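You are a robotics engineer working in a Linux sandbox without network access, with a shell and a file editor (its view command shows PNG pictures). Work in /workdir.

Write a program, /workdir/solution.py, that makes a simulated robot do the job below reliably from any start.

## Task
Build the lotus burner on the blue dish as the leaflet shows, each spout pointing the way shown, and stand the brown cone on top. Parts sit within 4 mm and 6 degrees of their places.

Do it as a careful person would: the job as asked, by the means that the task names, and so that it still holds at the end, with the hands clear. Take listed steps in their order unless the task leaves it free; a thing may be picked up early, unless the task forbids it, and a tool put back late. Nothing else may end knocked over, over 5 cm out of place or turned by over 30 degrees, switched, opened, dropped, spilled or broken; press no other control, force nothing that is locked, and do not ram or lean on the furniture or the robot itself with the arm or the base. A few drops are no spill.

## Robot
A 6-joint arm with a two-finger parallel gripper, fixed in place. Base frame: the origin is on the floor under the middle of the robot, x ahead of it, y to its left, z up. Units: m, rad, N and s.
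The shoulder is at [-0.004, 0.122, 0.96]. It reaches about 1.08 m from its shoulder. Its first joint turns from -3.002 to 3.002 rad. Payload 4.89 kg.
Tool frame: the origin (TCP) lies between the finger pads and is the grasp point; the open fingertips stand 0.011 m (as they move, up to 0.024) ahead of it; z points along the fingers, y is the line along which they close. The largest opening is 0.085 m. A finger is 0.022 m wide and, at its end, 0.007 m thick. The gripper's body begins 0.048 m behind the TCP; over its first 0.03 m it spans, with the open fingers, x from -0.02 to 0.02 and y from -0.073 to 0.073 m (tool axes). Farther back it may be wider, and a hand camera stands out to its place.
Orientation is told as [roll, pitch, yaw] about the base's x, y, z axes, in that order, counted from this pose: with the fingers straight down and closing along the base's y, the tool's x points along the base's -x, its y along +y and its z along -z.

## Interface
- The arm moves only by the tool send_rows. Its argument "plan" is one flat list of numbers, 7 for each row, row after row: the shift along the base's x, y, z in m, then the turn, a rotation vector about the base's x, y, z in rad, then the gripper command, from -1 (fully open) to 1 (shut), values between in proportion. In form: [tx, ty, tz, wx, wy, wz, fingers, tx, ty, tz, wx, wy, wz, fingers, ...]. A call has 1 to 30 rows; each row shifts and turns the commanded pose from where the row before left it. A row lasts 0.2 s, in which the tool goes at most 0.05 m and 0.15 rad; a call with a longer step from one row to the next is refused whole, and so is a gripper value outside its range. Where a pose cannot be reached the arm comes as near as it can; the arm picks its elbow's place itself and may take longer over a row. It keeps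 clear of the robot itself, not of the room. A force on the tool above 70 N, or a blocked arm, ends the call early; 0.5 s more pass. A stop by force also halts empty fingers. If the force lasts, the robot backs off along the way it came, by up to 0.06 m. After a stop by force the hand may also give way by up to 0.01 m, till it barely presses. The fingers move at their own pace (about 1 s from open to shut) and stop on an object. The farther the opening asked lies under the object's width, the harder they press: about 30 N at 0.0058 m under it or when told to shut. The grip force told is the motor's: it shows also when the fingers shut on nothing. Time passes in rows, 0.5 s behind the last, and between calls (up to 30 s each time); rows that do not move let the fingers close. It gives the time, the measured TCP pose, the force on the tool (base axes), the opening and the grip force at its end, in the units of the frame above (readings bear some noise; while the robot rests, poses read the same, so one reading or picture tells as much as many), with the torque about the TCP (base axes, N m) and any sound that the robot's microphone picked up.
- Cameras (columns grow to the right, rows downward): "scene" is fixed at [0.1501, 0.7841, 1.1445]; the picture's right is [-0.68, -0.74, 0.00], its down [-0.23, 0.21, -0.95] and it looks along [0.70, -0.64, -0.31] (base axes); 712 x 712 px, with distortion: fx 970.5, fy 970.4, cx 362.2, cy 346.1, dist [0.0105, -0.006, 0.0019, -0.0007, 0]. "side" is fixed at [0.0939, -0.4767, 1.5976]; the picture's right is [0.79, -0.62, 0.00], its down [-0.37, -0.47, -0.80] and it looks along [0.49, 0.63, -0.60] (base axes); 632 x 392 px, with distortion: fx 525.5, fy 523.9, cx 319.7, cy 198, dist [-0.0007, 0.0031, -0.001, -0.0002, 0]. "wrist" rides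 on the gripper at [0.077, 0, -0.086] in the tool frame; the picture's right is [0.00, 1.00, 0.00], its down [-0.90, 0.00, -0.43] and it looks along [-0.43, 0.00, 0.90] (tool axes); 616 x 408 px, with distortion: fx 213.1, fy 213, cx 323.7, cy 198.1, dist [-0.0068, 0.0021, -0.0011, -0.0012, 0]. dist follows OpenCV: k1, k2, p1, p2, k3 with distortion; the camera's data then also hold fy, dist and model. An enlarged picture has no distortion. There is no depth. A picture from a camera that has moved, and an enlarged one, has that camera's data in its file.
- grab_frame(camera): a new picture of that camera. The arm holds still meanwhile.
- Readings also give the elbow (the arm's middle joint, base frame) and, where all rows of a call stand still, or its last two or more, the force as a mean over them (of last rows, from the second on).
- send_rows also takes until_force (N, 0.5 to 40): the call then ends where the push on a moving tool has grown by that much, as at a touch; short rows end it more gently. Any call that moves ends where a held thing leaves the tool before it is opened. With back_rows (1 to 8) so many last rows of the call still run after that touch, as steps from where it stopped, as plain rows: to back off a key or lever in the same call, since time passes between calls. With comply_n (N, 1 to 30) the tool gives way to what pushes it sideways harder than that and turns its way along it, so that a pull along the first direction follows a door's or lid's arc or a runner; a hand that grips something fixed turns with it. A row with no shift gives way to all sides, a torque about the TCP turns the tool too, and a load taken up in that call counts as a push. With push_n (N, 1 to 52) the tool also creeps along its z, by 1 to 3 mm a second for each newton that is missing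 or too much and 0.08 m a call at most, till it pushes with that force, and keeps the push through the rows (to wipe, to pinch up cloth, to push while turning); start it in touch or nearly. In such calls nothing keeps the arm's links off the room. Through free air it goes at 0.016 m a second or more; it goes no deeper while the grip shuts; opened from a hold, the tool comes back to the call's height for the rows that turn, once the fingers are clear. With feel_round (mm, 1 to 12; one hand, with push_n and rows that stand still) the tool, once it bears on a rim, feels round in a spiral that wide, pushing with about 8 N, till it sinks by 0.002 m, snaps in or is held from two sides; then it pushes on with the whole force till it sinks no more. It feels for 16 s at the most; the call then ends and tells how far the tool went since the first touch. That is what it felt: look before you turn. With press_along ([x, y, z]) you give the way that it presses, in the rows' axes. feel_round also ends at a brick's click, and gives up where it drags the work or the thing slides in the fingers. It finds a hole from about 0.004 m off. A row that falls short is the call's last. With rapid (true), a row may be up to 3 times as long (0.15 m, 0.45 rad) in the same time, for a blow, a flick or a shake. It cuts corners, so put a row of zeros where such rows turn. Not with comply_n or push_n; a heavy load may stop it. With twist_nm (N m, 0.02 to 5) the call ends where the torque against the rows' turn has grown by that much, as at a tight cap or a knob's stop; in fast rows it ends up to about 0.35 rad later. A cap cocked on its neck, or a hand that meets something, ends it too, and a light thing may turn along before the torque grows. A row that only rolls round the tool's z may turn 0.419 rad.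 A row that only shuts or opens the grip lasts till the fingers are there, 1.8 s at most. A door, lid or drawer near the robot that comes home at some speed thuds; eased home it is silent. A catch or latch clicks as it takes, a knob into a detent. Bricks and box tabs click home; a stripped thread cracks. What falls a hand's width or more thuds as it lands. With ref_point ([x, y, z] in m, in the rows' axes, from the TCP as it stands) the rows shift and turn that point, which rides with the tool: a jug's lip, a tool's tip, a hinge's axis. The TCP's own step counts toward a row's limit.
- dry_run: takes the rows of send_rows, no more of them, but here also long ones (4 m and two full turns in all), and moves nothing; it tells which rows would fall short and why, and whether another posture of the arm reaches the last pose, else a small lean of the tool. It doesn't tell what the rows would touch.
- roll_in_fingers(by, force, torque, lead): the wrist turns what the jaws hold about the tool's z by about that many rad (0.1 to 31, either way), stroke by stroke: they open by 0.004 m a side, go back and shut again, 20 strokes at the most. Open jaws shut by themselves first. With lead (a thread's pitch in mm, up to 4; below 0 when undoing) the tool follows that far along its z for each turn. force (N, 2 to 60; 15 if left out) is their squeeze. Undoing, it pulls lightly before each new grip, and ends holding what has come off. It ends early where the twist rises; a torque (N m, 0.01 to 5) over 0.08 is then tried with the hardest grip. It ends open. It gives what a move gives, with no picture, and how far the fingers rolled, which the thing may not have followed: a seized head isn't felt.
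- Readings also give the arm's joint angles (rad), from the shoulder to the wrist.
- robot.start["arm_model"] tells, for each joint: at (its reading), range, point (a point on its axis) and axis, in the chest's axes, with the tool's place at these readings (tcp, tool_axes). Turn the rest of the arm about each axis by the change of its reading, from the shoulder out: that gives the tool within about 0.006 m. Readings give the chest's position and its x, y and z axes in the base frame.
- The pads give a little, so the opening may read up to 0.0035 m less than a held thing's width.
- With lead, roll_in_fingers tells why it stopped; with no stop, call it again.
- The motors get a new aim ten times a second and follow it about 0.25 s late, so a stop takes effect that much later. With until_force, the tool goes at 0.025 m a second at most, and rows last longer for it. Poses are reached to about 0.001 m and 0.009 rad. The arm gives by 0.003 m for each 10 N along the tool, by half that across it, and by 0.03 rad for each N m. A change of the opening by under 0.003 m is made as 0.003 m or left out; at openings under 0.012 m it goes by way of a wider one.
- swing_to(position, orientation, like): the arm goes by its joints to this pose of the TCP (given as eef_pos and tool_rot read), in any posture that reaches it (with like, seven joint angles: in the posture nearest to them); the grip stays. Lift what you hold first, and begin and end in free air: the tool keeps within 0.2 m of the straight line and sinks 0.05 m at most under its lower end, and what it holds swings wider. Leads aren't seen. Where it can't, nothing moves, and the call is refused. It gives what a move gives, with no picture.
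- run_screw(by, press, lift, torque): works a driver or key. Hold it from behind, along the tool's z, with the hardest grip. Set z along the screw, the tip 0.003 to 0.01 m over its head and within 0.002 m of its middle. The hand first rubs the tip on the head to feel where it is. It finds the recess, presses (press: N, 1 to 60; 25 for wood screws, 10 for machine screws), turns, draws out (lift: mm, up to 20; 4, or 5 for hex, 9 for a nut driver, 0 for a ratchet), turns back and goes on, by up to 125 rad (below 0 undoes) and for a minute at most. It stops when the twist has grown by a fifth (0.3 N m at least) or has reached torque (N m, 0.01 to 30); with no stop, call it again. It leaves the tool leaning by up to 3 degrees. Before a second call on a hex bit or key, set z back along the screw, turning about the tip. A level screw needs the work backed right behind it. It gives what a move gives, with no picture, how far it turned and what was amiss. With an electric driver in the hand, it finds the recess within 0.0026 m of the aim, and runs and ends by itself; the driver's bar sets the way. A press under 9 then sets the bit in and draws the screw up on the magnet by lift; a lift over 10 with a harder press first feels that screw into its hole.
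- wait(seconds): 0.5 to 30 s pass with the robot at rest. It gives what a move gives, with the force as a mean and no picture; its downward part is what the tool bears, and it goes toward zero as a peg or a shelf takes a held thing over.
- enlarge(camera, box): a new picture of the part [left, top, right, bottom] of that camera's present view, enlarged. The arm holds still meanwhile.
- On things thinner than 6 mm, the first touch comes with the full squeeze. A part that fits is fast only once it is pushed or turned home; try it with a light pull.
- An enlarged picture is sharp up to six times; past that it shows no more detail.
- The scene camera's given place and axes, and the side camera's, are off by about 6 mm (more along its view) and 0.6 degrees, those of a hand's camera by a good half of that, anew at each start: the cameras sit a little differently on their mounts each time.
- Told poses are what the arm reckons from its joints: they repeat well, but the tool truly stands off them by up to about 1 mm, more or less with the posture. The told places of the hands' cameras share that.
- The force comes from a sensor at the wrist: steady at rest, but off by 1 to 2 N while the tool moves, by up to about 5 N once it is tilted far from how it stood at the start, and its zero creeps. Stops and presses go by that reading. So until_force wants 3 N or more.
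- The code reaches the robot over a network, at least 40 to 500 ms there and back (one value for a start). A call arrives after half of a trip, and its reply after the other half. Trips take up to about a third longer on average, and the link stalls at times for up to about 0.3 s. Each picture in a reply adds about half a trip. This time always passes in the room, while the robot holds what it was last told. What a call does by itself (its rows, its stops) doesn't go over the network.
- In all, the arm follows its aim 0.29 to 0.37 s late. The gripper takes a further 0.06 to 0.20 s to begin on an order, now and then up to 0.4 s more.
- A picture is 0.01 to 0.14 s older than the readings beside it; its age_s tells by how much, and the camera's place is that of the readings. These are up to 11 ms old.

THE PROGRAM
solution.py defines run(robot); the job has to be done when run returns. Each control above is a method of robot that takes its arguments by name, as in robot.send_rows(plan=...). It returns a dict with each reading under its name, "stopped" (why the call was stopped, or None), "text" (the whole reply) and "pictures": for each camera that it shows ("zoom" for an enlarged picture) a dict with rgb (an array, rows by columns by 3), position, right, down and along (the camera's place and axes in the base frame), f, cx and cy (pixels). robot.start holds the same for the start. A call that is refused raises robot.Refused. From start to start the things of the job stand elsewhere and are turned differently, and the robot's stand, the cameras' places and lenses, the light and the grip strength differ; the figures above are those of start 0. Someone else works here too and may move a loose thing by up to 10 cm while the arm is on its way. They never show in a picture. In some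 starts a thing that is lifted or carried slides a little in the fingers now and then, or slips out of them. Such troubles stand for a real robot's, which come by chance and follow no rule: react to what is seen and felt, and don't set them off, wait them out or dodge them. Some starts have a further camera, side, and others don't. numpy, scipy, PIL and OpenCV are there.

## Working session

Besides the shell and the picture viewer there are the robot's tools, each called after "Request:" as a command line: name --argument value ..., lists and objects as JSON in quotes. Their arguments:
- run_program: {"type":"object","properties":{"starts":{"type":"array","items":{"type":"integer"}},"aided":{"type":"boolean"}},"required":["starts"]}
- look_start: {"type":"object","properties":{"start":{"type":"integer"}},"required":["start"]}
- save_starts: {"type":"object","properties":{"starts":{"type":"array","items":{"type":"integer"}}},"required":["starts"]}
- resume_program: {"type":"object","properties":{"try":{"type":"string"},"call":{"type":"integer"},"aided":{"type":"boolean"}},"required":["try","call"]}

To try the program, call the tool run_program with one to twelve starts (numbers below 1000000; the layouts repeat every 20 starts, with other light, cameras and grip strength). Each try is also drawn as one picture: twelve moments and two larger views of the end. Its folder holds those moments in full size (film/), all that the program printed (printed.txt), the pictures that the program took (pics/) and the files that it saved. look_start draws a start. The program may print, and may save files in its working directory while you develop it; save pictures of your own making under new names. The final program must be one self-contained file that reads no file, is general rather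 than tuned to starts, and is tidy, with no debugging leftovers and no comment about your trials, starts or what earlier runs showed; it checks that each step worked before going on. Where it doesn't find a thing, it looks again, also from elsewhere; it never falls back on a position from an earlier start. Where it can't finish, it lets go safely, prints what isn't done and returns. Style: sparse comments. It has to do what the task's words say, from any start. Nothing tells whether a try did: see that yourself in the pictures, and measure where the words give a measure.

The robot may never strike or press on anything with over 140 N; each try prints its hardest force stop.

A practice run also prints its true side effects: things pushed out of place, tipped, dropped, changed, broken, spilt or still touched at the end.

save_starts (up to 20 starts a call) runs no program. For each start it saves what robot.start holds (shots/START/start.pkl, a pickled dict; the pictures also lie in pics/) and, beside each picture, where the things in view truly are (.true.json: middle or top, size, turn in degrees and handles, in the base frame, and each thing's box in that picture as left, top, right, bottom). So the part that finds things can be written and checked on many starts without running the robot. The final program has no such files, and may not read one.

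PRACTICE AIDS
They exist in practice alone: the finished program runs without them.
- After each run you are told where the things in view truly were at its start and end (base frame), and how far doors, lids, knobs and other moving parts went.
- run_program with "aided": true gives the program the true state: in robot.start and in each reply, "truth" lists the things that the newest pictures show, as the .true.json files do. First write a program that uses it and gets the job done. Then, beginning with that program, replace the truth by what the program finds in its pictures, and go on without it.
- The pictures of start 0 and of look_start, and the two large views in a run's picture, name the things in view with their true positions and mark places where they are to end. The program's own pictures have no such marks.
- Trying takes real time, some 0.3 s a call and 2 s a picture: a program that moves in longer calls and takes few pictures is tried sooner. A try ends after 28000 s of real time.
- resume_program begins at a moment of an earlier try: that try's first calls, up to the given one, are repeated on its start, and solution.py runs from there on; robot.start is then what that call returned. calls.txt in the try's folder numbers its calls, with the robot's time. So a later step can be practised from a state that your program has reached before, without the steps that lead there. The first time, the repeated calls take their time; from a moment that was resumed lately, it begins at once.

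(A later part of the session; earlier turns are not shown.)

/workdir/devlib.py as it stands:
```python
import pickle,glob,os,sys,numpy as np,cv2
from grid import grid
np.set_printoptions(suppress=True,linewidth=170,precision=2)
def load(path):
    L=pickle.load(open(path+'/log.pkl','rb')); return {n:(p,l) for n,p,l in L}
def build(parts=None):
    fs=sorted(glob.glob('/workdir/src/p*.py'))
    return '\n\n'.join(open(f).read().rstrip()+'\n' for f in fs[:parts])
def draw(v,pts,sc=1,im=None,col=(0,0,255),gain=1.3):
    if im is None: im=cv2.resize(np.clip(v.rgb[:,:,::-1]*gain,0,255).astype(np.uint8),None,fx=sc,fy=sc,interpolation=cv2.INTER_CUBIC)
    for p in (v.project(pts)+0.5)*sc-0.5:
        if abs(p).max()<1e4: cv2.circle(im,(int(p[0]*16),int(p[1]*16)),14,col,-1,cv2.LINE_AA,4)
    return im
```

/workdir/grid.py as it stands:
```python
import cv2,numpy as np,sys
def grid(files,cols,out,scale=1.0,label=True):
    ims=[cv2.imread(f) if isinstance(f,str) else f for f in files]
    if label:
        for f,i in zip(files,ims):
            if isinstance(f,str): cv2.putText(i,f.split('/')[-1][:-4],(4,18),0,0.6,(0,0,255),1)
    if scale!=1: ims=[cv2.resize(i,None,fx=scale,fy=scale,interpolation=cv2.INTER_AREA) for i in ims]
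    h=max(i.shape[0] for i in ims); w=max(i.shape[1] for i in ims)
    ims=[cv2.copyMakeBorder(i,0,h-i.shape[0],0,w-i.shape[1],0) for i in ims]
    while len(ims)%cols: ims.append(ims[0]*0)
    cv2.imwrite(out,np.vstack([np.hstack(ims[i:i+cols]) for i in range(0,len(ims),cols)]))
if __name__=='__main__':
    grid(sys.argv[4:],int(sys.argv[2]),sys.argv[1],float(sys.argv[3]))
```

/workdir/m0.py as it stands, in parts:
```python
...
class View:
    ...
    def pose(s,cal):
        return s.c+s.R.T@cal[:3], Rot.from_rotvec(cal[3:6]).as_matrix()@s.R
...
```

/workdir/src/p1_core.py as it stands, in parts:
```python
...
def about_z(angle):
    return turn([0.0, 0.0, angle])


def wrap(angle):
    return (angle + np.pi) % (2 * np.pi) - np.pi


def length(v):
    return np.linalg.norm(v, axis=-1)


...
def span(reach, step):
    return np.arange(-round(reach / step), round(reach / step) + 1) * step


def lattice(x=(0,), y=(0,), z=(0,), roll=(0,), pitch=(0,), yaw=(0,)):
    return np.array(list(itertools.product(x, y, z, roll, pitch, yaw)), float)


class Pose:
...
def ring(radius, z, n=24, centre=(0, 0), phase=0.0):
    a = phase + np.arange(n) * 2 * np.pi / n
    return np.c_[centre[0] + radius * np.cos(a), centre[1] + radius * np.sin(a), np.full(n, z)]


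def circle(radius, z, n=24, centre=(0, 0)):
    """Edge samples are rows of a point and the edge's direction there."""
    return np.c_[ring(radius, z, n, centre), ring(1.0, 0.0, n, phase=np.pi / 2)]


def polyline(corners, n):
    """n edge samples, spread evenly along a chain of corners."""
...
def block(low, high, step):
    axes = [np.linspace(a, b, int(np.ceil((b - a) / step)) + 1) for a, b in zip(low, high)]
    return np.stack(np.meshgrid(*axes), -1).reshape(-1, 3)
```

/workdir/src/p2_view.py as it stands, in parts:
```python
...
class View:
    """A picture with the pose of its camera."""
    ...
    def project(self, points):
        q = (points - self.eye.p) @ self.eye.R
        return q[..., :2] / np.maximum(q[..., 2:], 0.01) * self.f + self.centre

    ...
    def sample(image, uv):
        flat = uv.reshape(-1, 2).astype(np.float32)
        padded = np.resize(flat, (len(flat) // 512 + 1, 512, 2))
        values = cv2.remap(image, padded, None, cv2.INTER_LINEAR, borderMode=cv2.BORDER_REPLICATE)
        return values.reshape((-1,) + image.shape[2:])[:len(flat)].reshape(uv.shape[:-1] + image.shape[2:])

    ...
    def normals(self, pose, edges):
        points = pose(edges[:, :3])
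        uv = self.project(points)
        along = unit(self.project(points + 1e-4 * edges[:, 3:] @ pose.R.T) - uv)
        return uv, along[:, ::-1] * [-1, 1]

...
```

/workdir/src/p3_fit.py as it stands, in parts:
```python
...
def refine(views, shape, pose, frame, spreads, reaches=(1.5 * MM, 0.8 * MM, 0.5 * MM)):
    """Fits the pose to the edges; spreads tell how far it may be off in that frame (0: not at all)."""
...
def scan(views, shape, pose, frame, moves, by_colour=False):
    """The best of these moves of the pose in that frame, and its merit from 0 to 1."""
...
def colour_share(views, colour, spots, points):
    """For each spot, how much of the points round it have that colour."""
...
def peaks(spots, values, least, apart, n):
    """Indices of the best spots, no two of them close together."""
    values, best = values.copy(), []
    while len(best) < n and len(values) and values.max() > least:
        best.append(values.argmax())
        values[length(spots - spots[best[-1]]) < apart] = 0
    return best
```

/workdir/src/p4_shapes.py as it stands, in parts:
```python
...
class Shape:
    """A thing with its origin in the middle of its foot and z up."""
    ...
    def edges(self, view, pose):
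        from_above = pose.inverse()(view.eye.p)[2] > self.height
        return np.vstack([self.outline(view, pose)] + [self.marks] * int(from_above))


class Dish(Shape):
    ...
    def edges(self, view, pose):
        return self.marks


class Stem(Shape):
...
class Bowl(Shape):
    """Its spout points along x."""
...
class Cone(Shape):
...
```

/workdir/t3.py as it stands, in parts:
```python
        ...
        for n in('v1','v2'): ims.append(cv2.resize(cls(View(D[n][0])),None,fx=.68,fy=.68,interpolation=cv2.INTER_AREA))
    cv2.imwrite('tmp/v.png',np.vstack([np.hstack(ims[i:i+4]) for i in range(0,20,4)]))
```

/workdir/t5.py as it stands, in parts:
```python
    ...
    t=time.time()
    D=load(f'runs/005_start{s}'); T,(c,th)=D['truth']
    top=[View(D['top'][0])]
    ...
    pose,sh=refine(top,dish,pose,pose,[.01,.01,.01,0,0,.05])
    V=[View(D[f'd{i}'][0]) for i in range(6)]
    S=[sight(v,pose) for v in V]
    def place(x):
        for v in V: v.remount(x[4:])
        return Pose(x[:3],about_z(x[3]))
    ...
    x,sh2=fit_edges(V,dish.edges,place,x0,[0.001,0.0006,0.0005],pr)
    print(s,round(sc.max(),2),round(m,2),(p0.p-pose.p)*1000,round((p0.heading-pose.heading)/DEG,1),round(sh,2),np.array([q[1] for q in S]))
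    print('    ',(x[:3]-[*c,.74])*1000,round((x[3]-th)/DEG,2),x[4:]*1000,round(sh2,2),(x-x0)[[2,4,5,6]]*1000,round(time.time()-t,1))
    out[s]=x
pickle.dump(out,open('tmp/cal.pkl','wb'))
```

```bash
cd /workdir && cat > t6.py <<'E'
from devlib import *
exec(build(4))
import time,json
inner=np.vstack([ring(.075,.018,16),ring(.045,.01,8)]); outer=ring(.12,0,16)
spots=block([0.2,-0.8,0.74],[1.1,0.9,0.74],0.01)
for i in range(20):
    s=pickle.load(open(f'shots/{i}/start.pkl','rb')); T={}
    for f in glob.glob(f'shots/{i}/pics/*.true.json'):
        j=json.load(open(f))
        for t in (j if isinstance(j,list) else j.get('things',j)): T[t['name']]=t
    L=T['long brass stem']; th=np.radians(L['yaw']-180); c=np.array(L['centre'][:2])-about_z(th)[:2,:2]@[-0.165,0.01]
    o=[]
    for cam in('scene','side'):
        V=[View(s['pictures'][cam])]
        sc=colour_share(V,'blue',spots,inner)*colour_share(V,'wood',spots,outer)
        k=peaks(spots,sc,0.0,0.1,2); o+=[cam,np.round((spots[k[0],:2]-c)*1000),sc[k]]
    print(i,*o)
E
time python3 t6.py
cat > t7.py <<'E'
from devlib import *
exec(build(4))
import time
C=pickle.load(open('tmp/cal.pkl','rb'))
for s in range(100,110):
    D=load(f'runs/005_start{s}'); T,_=D['truth']; x=C[s]; dish=Pose(x[:3],about_z(x[3])); t0=time.time()
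    V=[View(D[n][0],x[4:]) for n in 'top v0 v1 v2 v3'.split()]
    parts=[Stem('long',118),Stem('medium',82),Stem('short',46),Bowl('green','green',29),Bowl('yellow','yellow',26),Bowl('pink','pink',23),Cone()]
    spots=block(dish.p-[.3,.45,0],dish.p+[.12,.3,0],0.005)
    spots=spots[colour_share(V,'wood',spots,ring(.04,0,8))>0.2]
    for P in parts:
        sp=spots
        for Q in parts:
            if Q.pose is not None: sp=sp[length((sp-Q.pose.p)[:,:2])>0.015]
        if isinstance(P,Stem): P.sunk=0.026 if P.height>0.06 else 0.012
        sc=colour_share(V,P.colour,sp,P.core); res=[]
        for k in peaks(sp,sc,0.25,0.012,10):
            p=Pose(sp[k]); res.append(scan(V,P,p,p,lattice(span(7*MM,1*MM),span(7*MM,1*MM)),True))
        res.sort(key=lambda r:-r[1]); p,m=res[0]
        oth=max([r[1] for r in res if length(r[0].p-p.p)>0.012]+[0])
        if isinstance(P,Bowl): p,m2=scan(V,P,p,p,lattice(span(1*MM,1*MM),span(1*MM,1*MM),yaw=span(np.pi,3*DEG)))
        p,sh=refine(V,P,p,p,[.01,.01,0,0,0,0.2*isinstance(P,Bowl)])
        P.pose=p
        t=[t for n,t in T.items() if n.startswith(P.name.split()[0])][0]; c=np.array(t['centre'])
        if isinstance(P,Bowl): c=c-about_z(t['yaw']*DEG)@[.006,0,0]
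        o=[]
        for i in range(2):
            W=[View(D[P.name.split()[0]+str(i)][0],x[4:])]
            _,mm=scan(W,P,p,p,lattice(span(3*MM,1*MM),span(3*MM,1*MM)),True)
            q,sh2=refine(W,P,p,p,[.01,.01,0,0,0,0.2*isinstance(P,Bowl)]); o+=[np.round((q.p-p.p)[:2]*1000,1),round(sh2,2),round(mm,2)]
            if isinstance(P,Bowl): o+=[round((q.heading-p.heading)/DEG,1)]
        print(s,P.name[:5],'%.2f %.2f sh%.2f'%(m,oth,sh),np.round((p.p-c)[:2]*1000,1),round(wrap(p.heading-t['yaw']*DEG)/DEG,1) if isinstance(P,Bowl) else '','|',*o)
    print(time.time()-t0)
E
python3 t7.py
```

```text
0 scene [ 38. -43.] [0.58 0.32] side [-2. -3.] [0.87 0.28]
1 scene [12. 23.] [0.72 0.26] side [ 2. 13.] [0.72 0.39]
2 scene [ 29. -45.] [0.56 0.41] side [-1. -5.] [0.75 0.21]
3 scene [13.  2.] [0.73 0.23] side [13. -8.] [0.76 0.38]
4 scene [17.  5.] [0.46 0.2 ] side [-3. -5.] [0.85 0.3 ]
5 scene [-35.  24.] [0.53 0.45] side [ 5. 14.] [0.77 0.21]
6 scene [-10.  -6.] [0.78 0.38] side [-0.  4.] [0.68 0.26]
7 scene [ 29. -30.] [0.56 0.24] side [-11.  -0.] [0.8  0.31]
8 scene [  6. -10.] [0.74 0.38] side [16. 10.] [0.79 0.27]
9 scene [27. 68.] [0.59 0.3 ] side [  7. -11.] [0.93 0.38]
10 scene [17.  6.] [0.66 0.28] side [27. -4.] [0.72 0.39]
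11 scene [-11.   7.] [0.45 0.24] side [-1.  7.] [0.76 0.22]
12 scene [18. 34.] [0.63 0.27] side [  8. -16.] [0.7  0.34]
13 scene [-1. 14.] [0.67 0.24] side [-11.  -6.] [0.84 0.31]
14 scene [10.  2.] [0.54 0.23] side [1. 2.] [0.7  0.34]
15 scene [-10.   6.] [0.63 0.41] side [20. 16.] [0.75 0.24]
16 scene [ 11. -11.] [0.54 0.2 ] side [ 1. 19.] [0.72 0.27]
17 scene [34. 24.] [0.58 0.26] side [-6. -6.] [0.83 0.4 ]
18 scene [  9. -10.] [0.51 0.24] side [-0.  0.] [0.83 0.34]
19 scene [19. 22.] [0.63 0.23] side [-1. 12.] [0.79 0.36]
100 long 0.92 0.63 sh0.91 [-0.9  0.5]  | [ 0.5 -0.2] 0.93 0.97 [ 0.3 -0.5] 0.91 0.92
100 mediu 0.95 0.57 sh0.88 [-0.7  0.5]  | [0.4 0.1] 0.94 0.99 [ 0.3 -0.3] 0.84 0.99
100 short 0.91 0.54 sh0.82 [-0.7  1. ]  | [ 0.4 -0.4] 0.62 1.0 [ 0.2 -0.4] 0.73 1.0
100 green 0.77 0.33 sh0.69 [0.7 0.2] -0.6 | [-0.3  0.3] 0.86 0.81 0.3 [-0.   0.1] 0.92 0.96 0.4
100 yello 0.79 0.41 sh0.78 [0.4 1.3] -0.4 | [-0.1 -0.2] 0.79 0.91 0.7 [-0.  -0.7] 0.84 0.9 0.7
100 pink 0.85 0.41 sh0.78 [0.7 0.8] 0.0 | [-0.2 -0.3] 0.79 0.94 0.7 [-0.2 -0.3] 0.91 0.93 0.7
100 brown 0.89 0.38 sh0.81 [0.2 1.4]  | [ 0.8 -1.4] 0.75 0.81 [ 0.6 -1.2] 0.57 0.97
5.121696710586548
101 long 0.90 0.61 sh0.89 [-0.7  1.3]  | [ 1.1 -0.4] 0.93 0.93 [ 0.7 -0.3] 0.51 0.92
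101 mediu 0.93 0.57 sh0.83 [-1.5  0.5]  | [ 1.  -0.1] 0.88 0.99 [ 1.  -0.5] 0.92 1.0
101 short 0.76 0.54 sh0.73 [-1.  -0.2]  | [0.2 0.1] 0.82 1.0 [ 0.6 -0. ] 0.84 1.0
101 green 0.75 0.30 sh0.65 [-0.9  1.2] -1.5 | [0.4 0.2] 0.72 0.93 0.3 [ 0.6 -0.2] 0.91 0.97 1.5
101 yello 0.88 0.21 sh0.83 [-0.1  0.1] 0.1 | [-0.3 -0. ] 0.71 0.91 0.5 [-0.3  0. ] 0.86 0.96 0.7
101 pink 0.79 0.41 sh0.72 [-0.1  2. ] 6.6 | [ 0.1 -1. ] 0.63 0.9 -2.9 [ 0.6 -1.2] 0.54 0.91 -1.1
101 brown 0.91 0.42 sh0.75 [-0.1  1.3]  | [ 0.9 -0.7] 0.57 0.85 [ 0.8 -0.5] 0.67 0.95
5.106756687164307
102 long 0.94 0.61 sh0.93 [-0.6  0.5]  | [0.  0.1] 0.93 0.94 [-0.2  0.2] 0.9 0.92
102 mediu 0.96 0.49 sh0.94 [-0.4  0.2]  | [-0.  -0.3] 0.9 0.99 [-0.2  0.3] 0.94 0.99
102 short 0.93 0.53 sh0.85 [-0.6  0.2]  | [ 0.1 -0. ] 0.91 1.0 [0.  0.2] 0.8 1.0
102 green 0.33 0.33 sh0.37 [251.2 298.4] 87.3 | [-0.  0.] 0.0 0.0 0.0 [-0.  0.] 0.0 0.0 0.0
102 yello 0.84 0.42 sh0.81 [-0.3  1.4] -0.5 | [-0.2 -0.2] 0.76 0.86 0.1 [ 0.3 -0.2] 0.88 0.94 0.7
102 pink 0.90 0.38 sh0.83 [-1.1 -0.2] 0.6 | [-0.1 -0.1] 0.7 0.95 0.3 [ 0.  -0.1] 0.85 0.94 -1.2
102 brown 0.90 0.33 sh0.79 [-0.1  0.5]  | [ 0.2 -1.2] 0.72 0.82 [-0.9 -0.4] 0.65 0.96
4.848847389221191
103 long 0.84 0.58 sh0.77 [-0.7 -0.5]  | [0.2 0.2] 0.77 0.93 [ 0.4 -0.1] 0.87 0.92
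103 mediu 0.91 0.53 sh0.83 [-0.2 -0.5]  | [-0.2  0.4] 0.88 0.99 [-0.1  0.3] 0.62 0.99
103 short 0.87 0.51 sh0.84 [-0.9 -0.1]  | [-0.4  0.6] 0.74 0.99 [-0.2 -0.3] 0.64 1.0
103 green 0.74 0.33 sh0.70 [-0.1  0.2] -0.3 | [ 0.1 -0.6] 0.74 0.96 0.2 [-0.  -0.8] 0.8 0.97 1.2
103 yello 0.87 0.39 sh0.84 [-1.3  1.2] 1.3 | [ 0.3 -0.1] 0.73 0.85 -1.2 [ 0.  -0.6] 0.88 0.91 -1.0
103 pink 0.85 0.39 sh0.63 [-0.6  0.3] 171.4 | [-0.5  0.5] 0.39 0.9 3.0 [-0.4  0.5] 0.72 0.92 7.1
103 brown 0.81 0.33 sh0.69 [-0.6 -0. ]  | [ 1.2 -1. ] 0.68 0.92 [-0.3  0.5] 0.6 0.93
5.084129333496094
104 long 0.93 0.63 sh0.94 [-0.3  0.6]  | [ 0.3 -0.1] 0.94 0.98 [ 0.6 -0.5] 0.94 0.94
104 mediu 0.97 0.59 sh0.93 [-0.3  0.4]  | [1.  0.1] 0.81 1.0 [0.6 0. ] 0.95 0.99
104 short 0.93 0.54 sh0.92 [-0.  -0.3]  | [-0.4  0.8] 0.83 0.99 [-0.   0.5] 0.85 0.92
104 green 0.81 0.38 sh0.73 [ 0.3 -0.4] -2.3 | [-0.5 -0.3] 0.73 0.89 0.5 [-0.4 -0.4] 0.89 0.94 1.6
104 yello 0.74 0.46 sh0.63 [ 1.8 -0.5] -157.7 | [-0.4  0. ] 0.39 0.92 -1.2 [0.1 0. ] 0.34 0.9 -0.5
104 pink 0.81 0.00 sh0.75 [1.  0.6] -0.2 | [-0.4 -0.1] 0.76 0.95 0.4 [-0.2 -0.1] 0.91 0.98 0.3
104 brown 0.74 0.34 sh0.76 [-0.5  1.4]  | [0.2 0.4] 0.62 0.83 [-0.2 -0.6] 0.65 0.92
5.0284411907196045
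105 long 0.88 0.60 sh0.82 [-1.3  0.6]  | [ 0.5 -0.4] 0.91 0.95 [0.4 0.1] 0.89 0.94
105 mediu 0.95 0.51 sh0.90 [-1.  -0.2]  | [ 0.1 -0.2] 0.87 0.99 [0.1 0.1] 0.86 1.0
105 short 0.90 0.54 sh0.85 [-1. -0.]  | [0.6 0.3] 0.88 0.99 [ 0.5 -0. ] 0.75 1.0
105 green 0.76 0.29 sh0.74 [-0.8  0.6] 0.2 | [-0.1 -0.3] 0.71 0.92 0.7 [-0.1 -0.1] 0.81 0.85 -0.3
105 yello 0.79 0.33 sh0.78 [-0.9  0.1] -3.7 | [ 0.5 -0.2] 0.63 0.88 0.7 [ 0.3 -0.2] 0.65 0.94 0.7
105 pink 0.86 0.35 sh0.84 [-1.6  1.1] 0.7 | [ 0.5 -0.1] 0.73 0.9 -1.1 [ 0.8 -0.3] 0.88 0.97 -0.9
105 brown 0.91 0.33 sh0.71 [ 0.2 -0. ]  | [ 0.  -0.6] 0.67 0.99 [-0.2  0.3] 0.55 0.98
5.058587074279785
106 long 0.91 0.62 sh0.88 [-0.4  0. ]  | [ 0.4 -0.3] 0.86 0.98 [ 0.6 -0.6] 0.94 0.92
106 mediu 0.97 0.54 sh0.90 [-0.   0.3]  | [ 0.1 -0.2] 1.0 0.99 [ 0.4 -0. ] 0.95 1.0
106 short 0.88 0.53 sh0.75 [-0.2 -0.1]  | [0.8 0.5] 0.88 0.99 [1.  0.2] 0.88 1.0
106 green 0.79 0.44 sh0.54 [-0.8  1.1] -179.0 | [ 0.4 -0.9] 0.71 0.88 -0.3 [-0.4 -0.1] 0.39 0.94 -0.3
106 yello 0.83 0.39 sh0.69 [-0.5  1.1] -91.5 | [ 0.2 -0.6] 0.64 0.85 0.9 [ 0.6 -0.8] 0.75 0.96 0.7
106 pink 0.91 0.38 sh0.73 [-0.2  0.3] -0.5 | [-0.2  0. ] 0.77 0.92 0.5 [0.1 0. ] 0.83 0.96 0.9
106 brown 0.95 0.34 sh0.82 [0.5 1. ]  | [-0.2 -1.1] 0.65 0.89 [-0.2 -0.6] 0.58 0.94
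4.905443429946899
107 long 0.91 0.60 sh0.85 [ 0.6 -1. ]  | [-0.   0.4] 0.91 0.95 [-0.   0.8] 0.89 0.9
107 mediu 0.95 0.50 sh0.89 [-0.6 -1.3]  | [0.5 0.8] 0.8 0.99 [0.2 0.7] 0.89 1.0
107 short 0.92 0.61 sh0.86 [ 0.  -0.9]  | [ 0.2 -0. ] 0.75 0.98 [0.3 0.1] 1.0 0.99
107 green 0.44 0.32 sh0.23 [169.5 447.3] -116.3 | [0. 0.] 0.0 0.0 0.0 [0. 0.] 0.0 0.0 0.0
107 yello 0.73 0.44 sh0.71 [-0.9 -1.6] -5.1 | [0.5 0.7] 0.66 0.93 1.8 [0.6 1. ] 0.64 0.95 2.2
107 pink 0.85 0.35 sh0.83 [ 0.1 -0.9] -0.2 | [ 0.4 -0.1] 0.68 0.91 -0.7 [0.3 0.2] 0.84 0.96 0.7
107 brown 0.96 0.29 sh0.77 [ 0.3 -0.2]  | [ 0.1 -1.1] 0.58 0.93 [0.4 0.5] 0.72 0.95
5.0881264209747314
108 long 0.77 0.53 sh0.57 [ 0.2 -3.3]  | [-0.1  0.1] 0.62 0.92 [-0.   0.1] 0.49 0.95
108 mediu 0.83 0.62 sh0.67 [ 0.7 -2.1]  | [0.4 0.5] 0.4 0.99 [-0.6  1.1] 0.61 1.0
108 short 0.77 0.52 sh0.59 [ 1.6 -4.2]  | [-0.3  0.3] 0.37 0.92 [ 0.  -0.1] 0.5 0.99
108 green 0.68 0.36 sh0.59 [-1.8 -0.6] 1.0 | [-0.2 -0.1] 0.48 0.88 0.5 [ 0.2 -0.3] 0.4 0.96 -1.4
108 yello 0.72 0.28 sh0.60 [-3.  -0.2] 0.8 | [ 0.2 -0.6] 0.45 0.89 0.1 [ 0.1 -0.3] 0.36 0.92 -0.8
108 pink 0.69 0.37 sh0.65 [-0.4 -2.2] 0.8 | [-0.3 -0.4] 0.43 0.94 3.3 [ 0.1 -0.7] 0.44 0.96 0.5
108 brown 0.77 0.27 sh0.74 [ 2.2 -3.7]  | [-0.6 -0. ] 0.53 0.76 [-0.2  0.1] 0.3 0.97
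5.031912565231323
109 long 0.85 0.58 sh0.72 [ 0.1 -1.1]  | [1.1 0.6] 0.87 0.96 [0.9 0.3] 0.64 0.96
109 mediu 0.90 0.53 sh0.77 [ 0.2 -1.5]  | [0.8 1.1] 0.78 0.99 [0.8 0.7] 0.62 1.0
109 short 0.79 0.50 sh0.71 [ 0.2 -0.7]  | [0.4 0.5] 0.8 0.7 [ 0.9 -0.4] 0.68 1.0
109 green 0.77 0.39 sh0.62 [0.1 0.2] 0.5 | [ 0.8 -0.1] 0.81 0.98 -0.3 [0.7 0.2] 0.86 0.93 0.4
109 yello 0.82 0.26 sh0.70 [-0.9 -0.8] -0.1 | [ 0.6 -0.1] 0.76 0.91 -0.2 [0.6 0.2] 0.86 0.94 -0.7
109 pink 0.85 0.39 sh0.71 [-0.5 -0.8] -5.6 | [0.4 0.6] 0.54 0.95 1.6 [0.5 0.5] 0.58 0.94 0.9
109 brown 0.86 0.33 sh0.68 [ 0.  -0.7]  | [0.9 1.6] 0.72 0.96 [ 0.5 -0.1] 0.67 0.98
4.858008146286011
real	0m11.199s
user	0m9.678s
sys	0m1.385s
```

```bash
cd /workdir && python3 - <<'E'
s=open('t5.py').read()
s=s.replace("V=[View(D[f'd{i}'][0]) for i in range(6)]","V=[View(D[n][0]) for n in 'd0 d1 d2 d3 d4 d5 top v0 v1 v2 v3'.split()]")
s=s.replace("    print(s,round(sc","    if 0:print(s,round(sc")
s=s.replace("    out[s]=x","    p=place(x); print('       ',*[np.round((refine([v],dish,p,p,[.01,.01,0,0,0,0])[0].p-p.p)[:2]*1000,1) for v in V])\n    out[s]=x")
open('t5.py','w').write(s)
E
python3 t5.py
```

```text
     [-0.08  0.14  0.44] 0.14 [ -4.69   0.37 -10.35   2.36   8.66   3.79] 0.92 [ 0.2  -0.14  0.13 -0.21] 2.4
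        [ 0. -0.] [-0.  -0.1] [ 0. -0.] [0.1 0. ] [-0.2  0.2] [-0.1  0. ] [-0.2 -0.4] [ 0.2 -0. ] [0.1 0.2] [-0.  -0.3] [0.1 0. ]
     [-1.08  0.77 -0.53] -0.37 [ 1.54  1.78 -5.79 -0.67 -2.86 -0.45] 0.92 [-0.02  0.08 -0.01 -0.04] 2.4
        [ 0.2 -0. ] [-0.1  0.2] [ 0.1 -0. ] [-0.1 -0.1] [0.  0.1] [ 0.  -0.1] [-0.3 -0.1] [-0.  -0.3] [-0.1 -0.2] [-0.1  0.2] [-0.2  0.2]
     [ 0.54  0.46 -0.62] 0.33 [-2.12  0.42 -2.82 -2.88 -2.31  0.15] 0.92 [-0.06 -0.04 -0.16  0.11] 2.6
        [-0.2  0. ] [-0.  0.] [0.  0.1] [-0.  -0.1] [ 0.1 -0.2] [0.1 0.1] [ 0.2 -0.2] [ 0.2 -0.1] [-0.1  0.1] [-0.1 -0.3] [0.4 0.5]
     [-1.28 -0.04  0.78] -0.27 [ 0.39  0.76  2.86 -2.12 10.54 -2.53] 0.8 [-0.05 -0.36 -0.13  0.11] 2.6
        [-0.1 -0.1] [ 0.1 -0.1] [ 0.1 -0. ] [0.1 0.1] [-0.1 -0. ] [-0.1  0.1] [ 0.1 -0.1] [ 0.3 -0.3] [ 0.2 -0.3] [0.1 0.1] [0.4 1.3]
     [ 1.69  0.12 -0.15] 0.57 [ 1.28 -1.41 -4.59 -4.65  5.74 -2.15] 0.95 [ 0.03 -0.1  -0.11  0.03] 2.4
        [-0. -0.] [0.  0.1] [ 0. -0.] [-0.1  0. ] [0.  0.1] [ 0.  -0.1] [-0.  -0.2] [-0.  -0.2] [0.  0.2] [ 0.1 -0. ] [-0.1  0.3]
     [-0.24  0.38 -0.54] 0.23 [-1.39  3.32  3.54 -3.44  0.3   3.45] 0.89 [-0.05 -0.09 -0.18  0.12] 2.3
        [-0.2  0.1] [ 0. -0.] [-0.1 -0. ] [-0.  0.] [ 0.1 -0. ] [ 0.1 -0. ] [-0.  -0.3] [ 0.2 -0.2] [-0.1  0. ] [0. 0.] [0.2 0.3]
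     [ 0.98 -0.56  0.34] 0.31 [ 0.09 -3.92  7.88 -2.05  4.52  0.58] 0.9 [-0.01 -0.08 -0.16 -0.02] 2.6
        [0.  0.1] [0. 0.] [-0.3  0.2] [-0.  0.] [ 0.  -0.1] [ 0.1 -0.1] [-0.2 -0.1] [ 0.1 -0.2] [-0.1  0.2] [-0.1 -0.3] [-0.1  0.4]
     [ 0.93 -0.45 -0.22] 0.26 [-2.76 -3.8   2.38  5.22  3.6   0.61] 0.9 [-0.13 -0.14  0.13  0.02] 2.6
        [0.1 0. ] [-0. -0.] [-0.  -0.1] [ 0. -0.] [0.  0.1] [0.  0.1] [-0.3 -0.1] [ 0.3 -0.3] [ 0.  -0.1] [-0.1 -0.4] [0.2 0.5]
     [ 0.49 -1.05  0.09] 0.18 [-0.75  2.12 -1.59 -0.5  -1.7  -4.86] 0.84 [ 0.1   0.12  0.13 -0.09] 2.6
        [0.1 0.3] [-0.1  0. ] [-0.  -0.1] [-0.  -0.1] [ 0.1 -0.1] [0.3 0.3] [-0.1 -0.3] [ 0.1 -0.1] [-0.  -0.1] [-0.2 -0.3] [-0.2  0.1]
     [ 0.63 -0.75  0.85] 0.12 [ 1.43 -0.69 -7.32 -1.53 -2.67  3.77] 0.8 [ 0.06  0.06  0.02 -0.11] 2.5
        [0.2 0.2] [ 0.  -0.2] [-0.2  0.1] [0.1 0. ] [-0.   0.2] [-0.  -0.1] [ 0.  -0.5] [ 0.1 -0.2] [-0.2  0.2] [-0.1 -0.1] [-0.2  0.1]
```

```bash
cd /workdir && cat > t8.py <<'E'
from devlib import *
exec(build(4))
C=pickle.load(open('tmp/cal.pkl','rb')); ims=[]
for s,P in ((102,Bowl('green','green',29)),(104,Bowl('yellow','yellow',26)),(105,Bowl('pink','pink',23))):
    D=load(f'runs/005_start{s}'); T,_=D['truth']; x=C[s]
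    t=[t for n,t in T.items() if n.startswith(P.name)][0]; c=np.array(t['centre'])-about_z(t['yaw']*DEG)@[.006,0,0]
    p=Pose([*c[:2],x[2]],about_z(t['yaw']*DEG))
    W=[View(D[P.name+str(i)][0],x[4:]) for i in range(2)]
    p,sh=refine(W,P,p,p,[.01,.01,0,0,0,0.2]); print(sh,p.heading/DEG,t['yaw'])
    for v in W:
        im=draw(v,p(P.edges(v,p)[:,:3]),2.4); u=(v.project(p([0.005,0,0.025]))*2.4).astype(int)
        ims.append(cv2.getRectSubPix(im,(600,600),(float(u[0]),float(u[1]))))
cv2.imwrite('tmp/v.png',np.vstack([np.hstack(ims[0::2]),np.hstack(ims[1::2])]))
E
python3 t8.py
```

```text
0.7785714285714286 -114.05780054236743 -115.0
0.7571428571428571 -119.24089139025754 -119.0
0.3964285714285714 158.1005681485389 159.0
```

View /workdir/tmp/v.png

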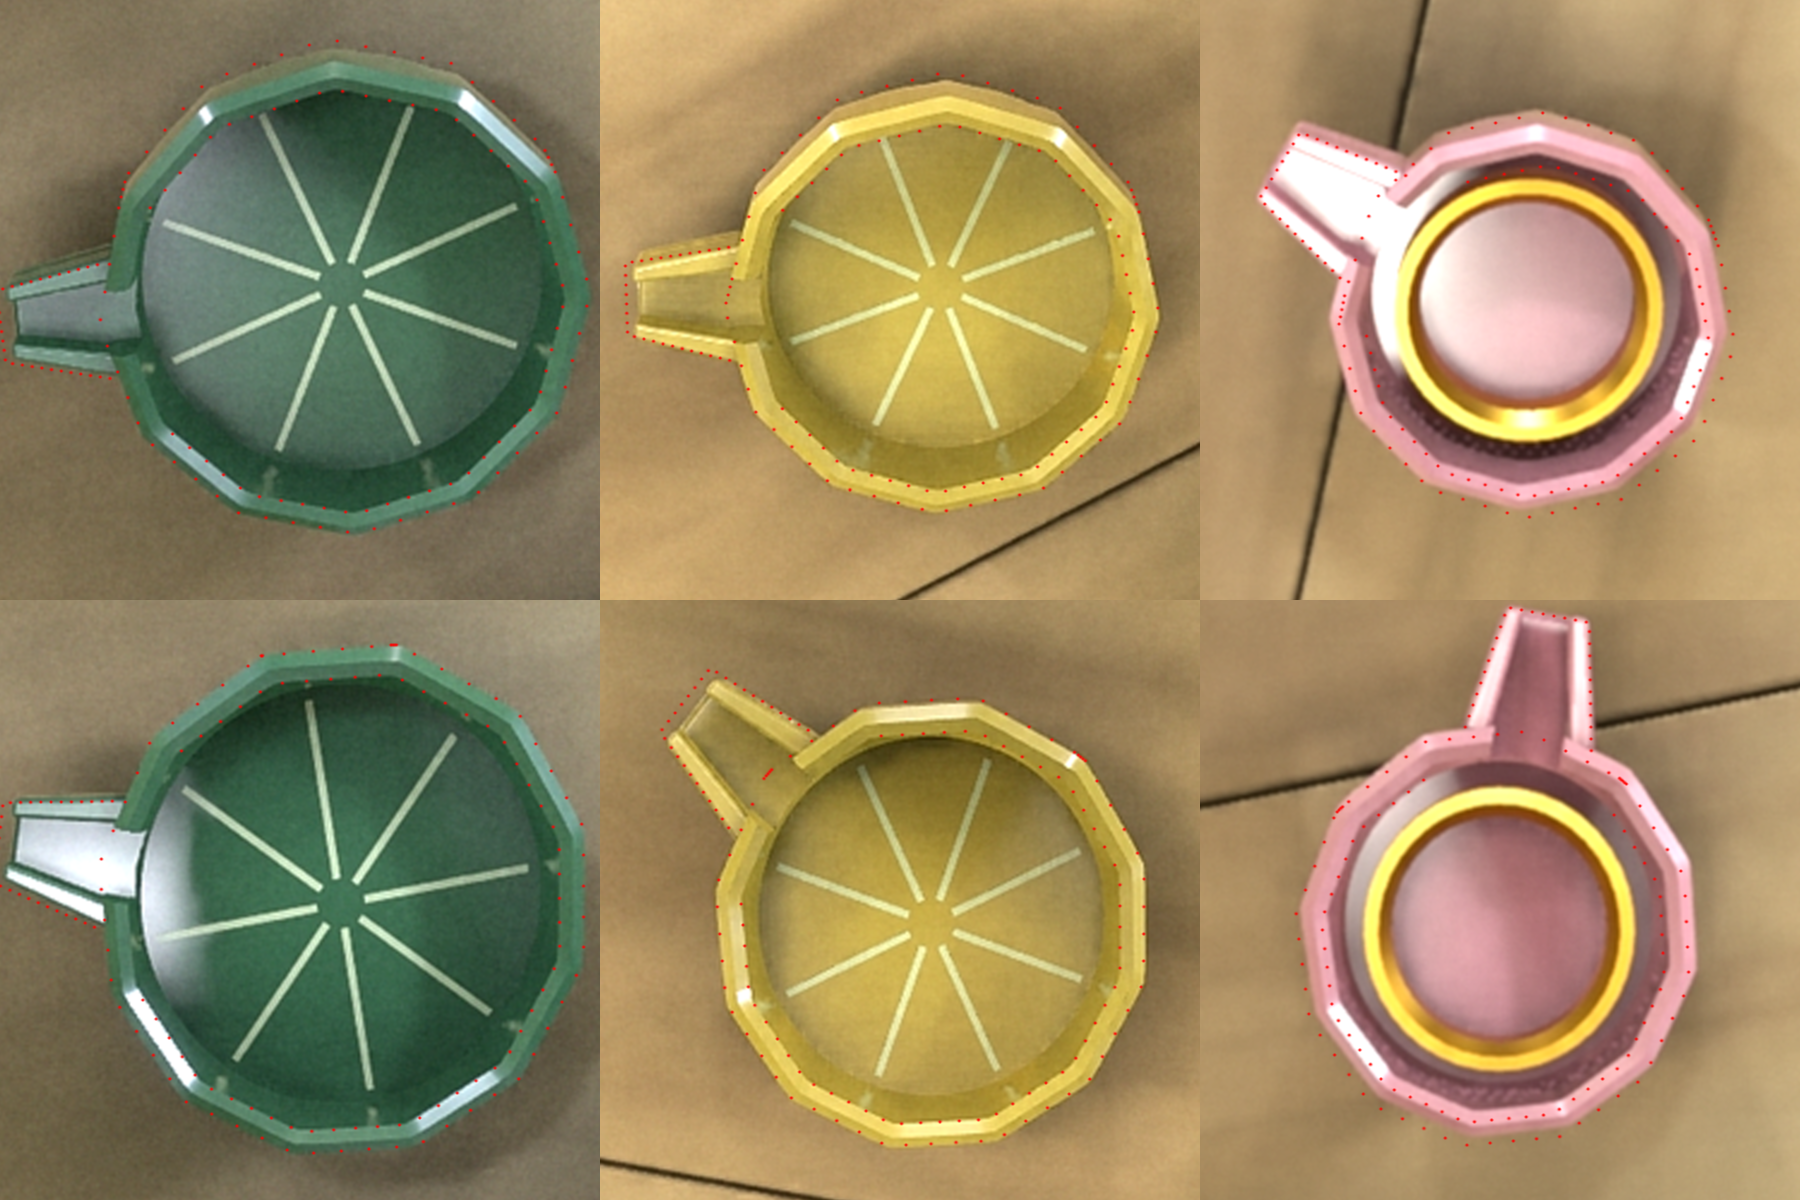

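```bash
cd /workdir && cat > t8.py <<'E'
from devlib import *
exec(build(4))
C=pickle.load(open('tmp/cal.pkl','rb'))
class B(Shape):
    def __init__(s,name,r,q):
        s.name=s.colour=name; s.sunk=0; s.height=.03; s.middle=UP*.023
        s.hull=np.vstack([ring((r+a)*MM,z*MM,12) for a,z in((q['rl'],q['zl']),(q['ro'],q['zo']))])
        sp=np.array([(r-1,q['w0'],q['z0']),(r+q['L'],q['w1'],q['z1']),(r+q['L'],-q['w1'],q['z1']),(r-1,-q['w0'],q['z0'])])*MM
        m=[polyline(ring((r+q['ri'])*MM,q['zi']*MM,12)[1:],44),polyline(sp,30)]
        if name=='pink': m+=[circle(q['r1']*MM,q['h1']*MM,32),circle(q['r2']*MM,q['h2']*MM,32)]
        else: m+=[(polyline(np.array([(4,k*q['vw'],q['zv']),(r-8,k*q['vw'],q['zv'])])*MM,4).reshape(-1,3)@about_z(a).T).reshape(-1,6) for a in np.arange(8)*np.pi/4+np.pi/8 for k in(-1,1)]
        s.marks=np.vstack(m)
def con(v,P,p):
    uv,n=v.normals(p,P.edges(v,p)); return np.sqrt(length(v.sample(v.smooth,uv+.6*n)-v.sample(v.smooth,uv-.6*n))).mean()
for name,r in(('green',29),('yellow',26),('pink',23)):
    q=dict(rl=-.3,zl=18,ro=-.2,zo=29,ri=-3,zi=29.5,w0=7.2,z0=27,w1=4.5,z1=26,L=11.3,vw=.45,zv=20,r1=15.3,h1=24.6,r2=12.8,h2=22.4)
    data=[]
    for s in range(100,110):
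        D=load(f'runs/005_start{s}'); T,_=D['truth']; x=C[s]
        t=[t for n,t in T.items() if n.startswith(name)][0]; c=np.array(t['centre'])-about_z(t['yaw']*DEG)@[.006,0,0]
        data.append([[View(D[name+str(i)][0],x[4:]) for i in range(2)],Pose([*c[:2],x[2]],about_z(t['yaw']*DEG)),t['yaw']])
    for it in range(3):
        P=B(name,r,q); shs=[]
        for d in data:
            p,_=scan(d[0],P,d[1],d[1],lattice(span(2.4*MM,.4*MM),span(2.4*MM,.4*MM)))
            d[1],sh=refine(d[0],P,p,p,[.01,.01,.001,0,0,.1],(.0008,.0005)); shs.append(sh)
        for k in q:
            if k in(('vw','zv') if name=='pink' else('r1','h1','r2','h2')): continue
            st=span(1.5,.5) if k[0] in 'zh' else span(.45,.15)
            f=[sum(con(v,PP,d[1]) for d in data for v in d[0]) for e in st for PP in[B(name,r,{**q,k:q[k]+e})]]
            q[k]=round(q[k]+st[np.argmax(f)],2)
    print(name,{k:float(v) for k,v in q.items()}); print(np.array(shs),np.array([wrap(d[1].heading-d[2]*DEG)/DEG for d in data]),np.array([d[1].p[2]*1000-740 for d in data]))
E
time python3 t8.py
```

```text
green {'rl': -0.45, 'zl': 17.5, 'ro': 0.1, 'zo': 29.5, 'ri': -3.0, 'zi': 29.5, 'w0': 6.9, 'z0': 28.0, 'w1': 4.2, 'z1': 28.0, 'L': 10.4, 'vw': 0.45, 'zv': 19.5, 'r1': 15.3, 'h1': 24.6, 'r2': 12.8, 'h2': 22.4}
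[0.93 0.89 0.98 0.91 0.95 0.93 0.93 0.9  0.91 0.9 ] [-0.85 -0.51 -0.26  0.08 -0.24 -0.14 -0.13  0.14 -0.02  0.11] [-0.01 -0.2  -0.68  0.86 -0.31 -0.84  0.68 -0.43  0.12  0.36]
yellow {'rl': -0.3, 'zl': 18.5, 'ro': 0.1, 'zo': 29.5, 'ri': -3.0, 'zi': 29.5, 'w0': 7.05, 'z0': 28.0, 'w1': 4.35, 'z1': 27.5, 'L': 10.85, 'vw': 0.45, 'zv': 19.5, 'r1': 15.3, 'h1': 24.6, 'r2': 12.8, 'h2': 22.4}
[0.91 0.94 0.94 0.82 0.95 0.94 0.97 0.91 0.94 0.93] [ 0.11  0.16 -0.71  0.09  0.11 -0.11 -0.78 -0.24  0.11 -0.49] [-0.02 -0.26 -1.64  1.95 -0.49 -0.19 -0.43 -0.55 -0.19  0.74]
pink {'rl': -0.15, 'zl': 18.5, 'ro': 0.1, 'zo': 28.5, 'ri': -3.15, 'zi': 29.0, 'w0': 7.05, 'z0': 27.0, 'w1': 4.35, 'z1': 27.0, 'L': 10.7, 'vw': 0.45, 'zv': 20.0, 'r1': 15.9, 'h1': 24.1, 'r2': 12.8, 'h2': 22.4}
[0.96 0.92 0.93 0.94 0.95 0.92 0.94 0.94 0.93 0.95] [ 0.43  0.13 -0.13 -0.79 -0.05  0.06 -0.28 -0.37 -0.41 -0.14] [ 1.34 -0.08  0.39  1.49  0.91  0.11  0.86  0.26  1.87  1.71]
real	0m9.053s
user	0m8.828s
sys	0m0.332s
```

```bash
cd /workdir && cat > t8.py <<'E'
from devlib import *
exec(build(4))
C=pickle.load(open('tmp/cal.pkl','rb'))
def mk(name,q):
    if name=='brown': return Shape(name,'brown',[(q['r0'],q['z0']),(q['r1'],20),(q['r2'],34),(q['r3'],q['z3'])])
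    h={'short':46,'medium':82,'long':118}[name]
    P=Shape(name,'brass',[(q['r0'],0),(q['r0'],h+q['z0']),(q['r1'],h+q['z1'])]); P.marks=circle(q['r2']*MM,(h+q['z2'])*MM,24); P.sunk=.026 if h>60 else .012; return P
def con(v,P,p):
    uv,n=v.normals(p,P.edges(v,p)); return np.sqrt(length(v.sample(v.smooth,uv+.6*n)-v.sample(v.smooth,uv-.6*n))).mean()
ims=[]
for name in('brown','short','medium','long'):
    q=dict(r0=12,z0=0.5,r1=8.3,r2=5.7,r3=4,z3=41) if name=='brown' else dict(r0=6,z0=-1.5,r1=5,z1=0,r2=4.8,z2=0)
    data=[]
    for s in range(100,110):
        D=load(f'runs/005_start{s}'); T,_=D['truth']; x=C[s]
        t=[t for n,t in T.items() if n.startswith(name)][0]; c=np.array(t['centre'])
        data.append([[View(D[name+str(i)][0],x[4:]) for i in range(2)],Pose([*c[:2],x[2]])])
    for it in range(3):
        P=mk(name,q); shs=[]
        for d in data:
            p,_=scan(d[0],P,d[1],d[1],lattice(span(2.4*MM,.4*MM),span(2.4*MM,.4*MM)))
            d[1],sh=refine(d[0],P,p,p,[.01,.01,.0005,0,0,0],(.0008,.0005)); shs.append(sh)
        for k in q:
            st=span(1,.25) if k[0] in 'zh' else span(.45,.15)
            f=[sum(con(v,PP,d[1]) for d in data for v in d[0]) for e in st for PP in[mk(name,{**q,k:q[k]+e})]]
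            q[k]=round(q[k]+st[np.argmax(f)],2)
    print(name,{k:float(v) for k,v in q.items()}); print(np.array(shs),np.array([d[1].p[2]*1000-740 for d in data]))
    for d in (data[1:5] if name=='brown' else data[1:3] if name!='medium' else []):
        v=d[0][0]; p=d[1]; im=draw(v,p(P.edges(v,p)[:,:3]),3); u=(v.project(p(P.middle*1.5))*3)
        ims.append(cv2.getRectSubPix(im,(400,400),(float(u[0]),float(u[1]))))
cv2.imwrite('tmp/v.png',np.vstack([np.hstack(ims[:4]),np.hstack(ims[4:])]))
E
time python3 t8.py
```

```text
brown {'r0': 10.95, 'z0': -2.5, 'r1': 6.95, 'r2': 4.35, 'r3': 2.65, 'z3': 38.0}
[0.39 0.29 0.26 0.37 0.66 0.34 0.46 0.21 0.42 0.39] [ 0.51 -0.69 -0.62  0.84 -0.06 -0.3   0.23 -0.29 -0.08  1.2 ]
short {'r0': 5.85, 'z0': -1.25, 'r1': 5.45, 'z1': 0.0, 'r2': 4.8, 'z2': 0.25}
[0.79 0.82 0.92 0.78 0.88 0.81 0.81 0.88 0.84 0.73] [-0.14 -0.96 -1.16  0.75  0.39 -1.07  0.37 -0.46 -0.08  0.4 ]
medium {'r0': 5.85, 'z0': -1.25, 'r1': 5.3, 'z1': 0.0, 'r2': 4.8, 'z2': 0.5}
[0.87 0.9  0.89 0.83 0.87 0.89 0.93 0.81 0.87 0.73] [-0.06 -0.24 -1.53  0.89  0.42 -1.16  0.   -0.15  0.35  1.33]
long {'r0': 5.85, 'z0': -2.0, 'r1': 4.55, 'z1': 0.5, 'r2': 4.8, 'z2': 0.0}
[0.89 0.94 0.94 0.78 0.91 0.62 0.91 0.86 0.86 0.81] [ 0.82 -0.94 -0.24  0.26 -0.78 -0.41  0.01 -0.38 -0.04  1.  ]/workdir/t8.py:9: RuntimeWarning: Mean of empty slice.
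  uv,n=v.normals(p,P.edges(v,p)); return np.sqrt(length(v.sample(v.smooth,uv+.6*n)-v.sample(v.smooth,uv-.6*n))).mean()
numpy/_core/_methods.py:144: RuntimeWarning: invalid value encountered in divide
  ret = ret.dtype.type(ret / rcount)
<string>:257: RuntimeWarning: Mean of empty slice.
numpy/_core/_methods.py:136: RuntimeWarning: invalid value encountered in divide
  ret = um.true_divide(

real	0m6.538s
user	0m6.287s
sys	0m0.386s
```

View /workdir/tmp/v.png

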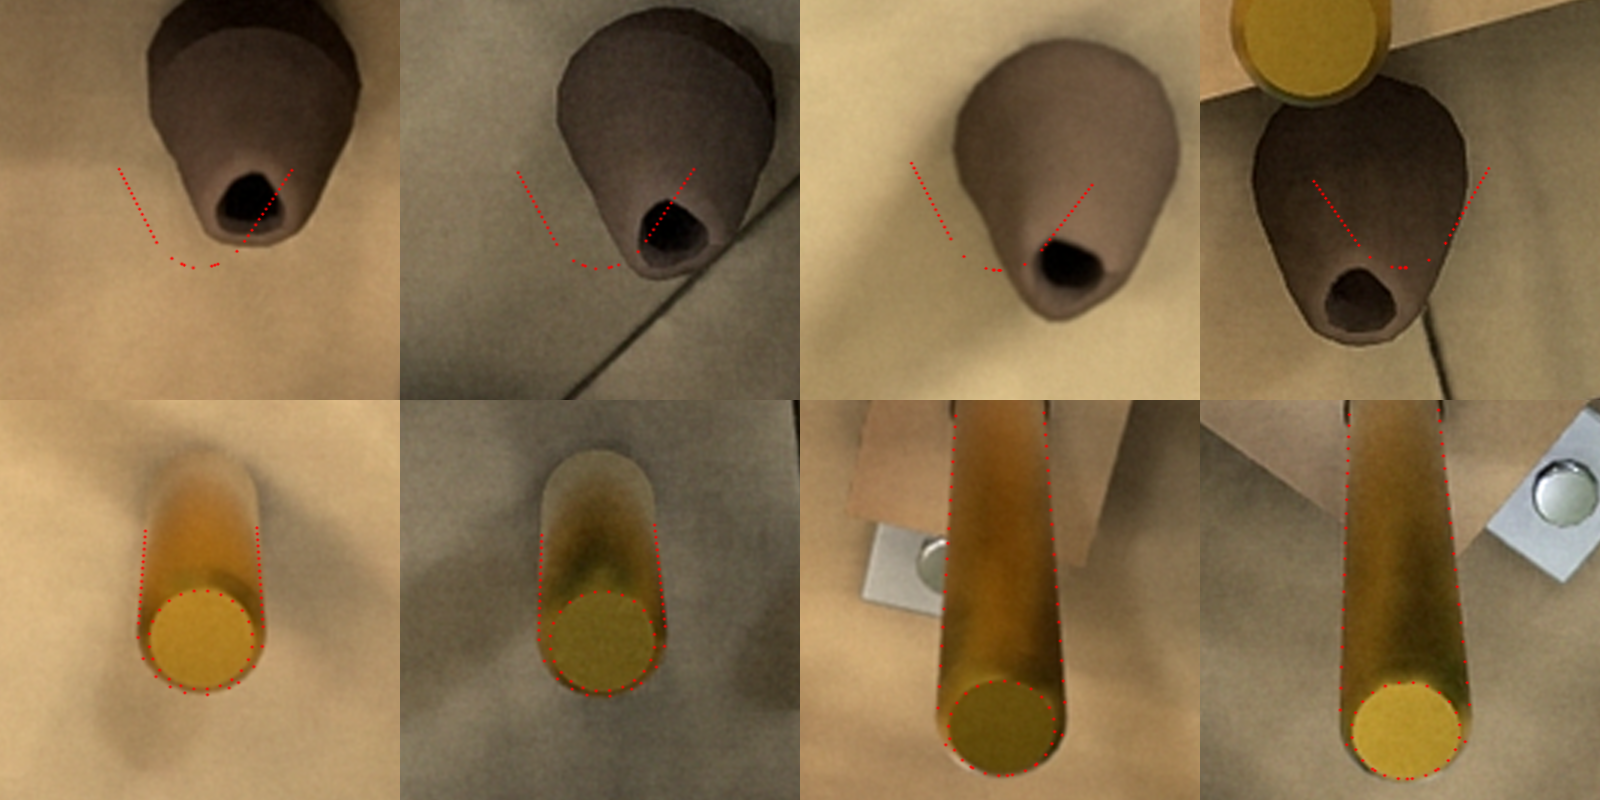

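```bash
cd /workdir && sed -i "s/if name=='brown': return Shape(name,'brown',\(.*\))$/if name=='brown': P=Shape(name,'brown',\1); P.sunk=-1; return P/; s/for name in('brown','short','medium','long')/for name in('brown',)/; s/data\[1:5\]/data[1:9]/; s/middle\*1.5/middle/; s/,\[:,:3\]),3)/XX/; s/(q\['r1'\],20)/(q['r1'],q['z1'])/; s/r1=8.3,/r1=11.3,z1=5,/" t8.py && python3 t8.py
```

```text
brown {'r0': 11.55, 'z0': 1.25, 'r1': 11.15, 'z1': 5.25, 'r2': 6.45, 'r3': 2.65, 'z3': 38.0}
[0.88 0.84 0.7  0.75 0.7  0.67 0.66 0.81 0.86 0.93] [ 0.21 -0.61 -0.68  1.09  0.62 -0.36  0.51 -0.38 -0.52  1.5 ]
```

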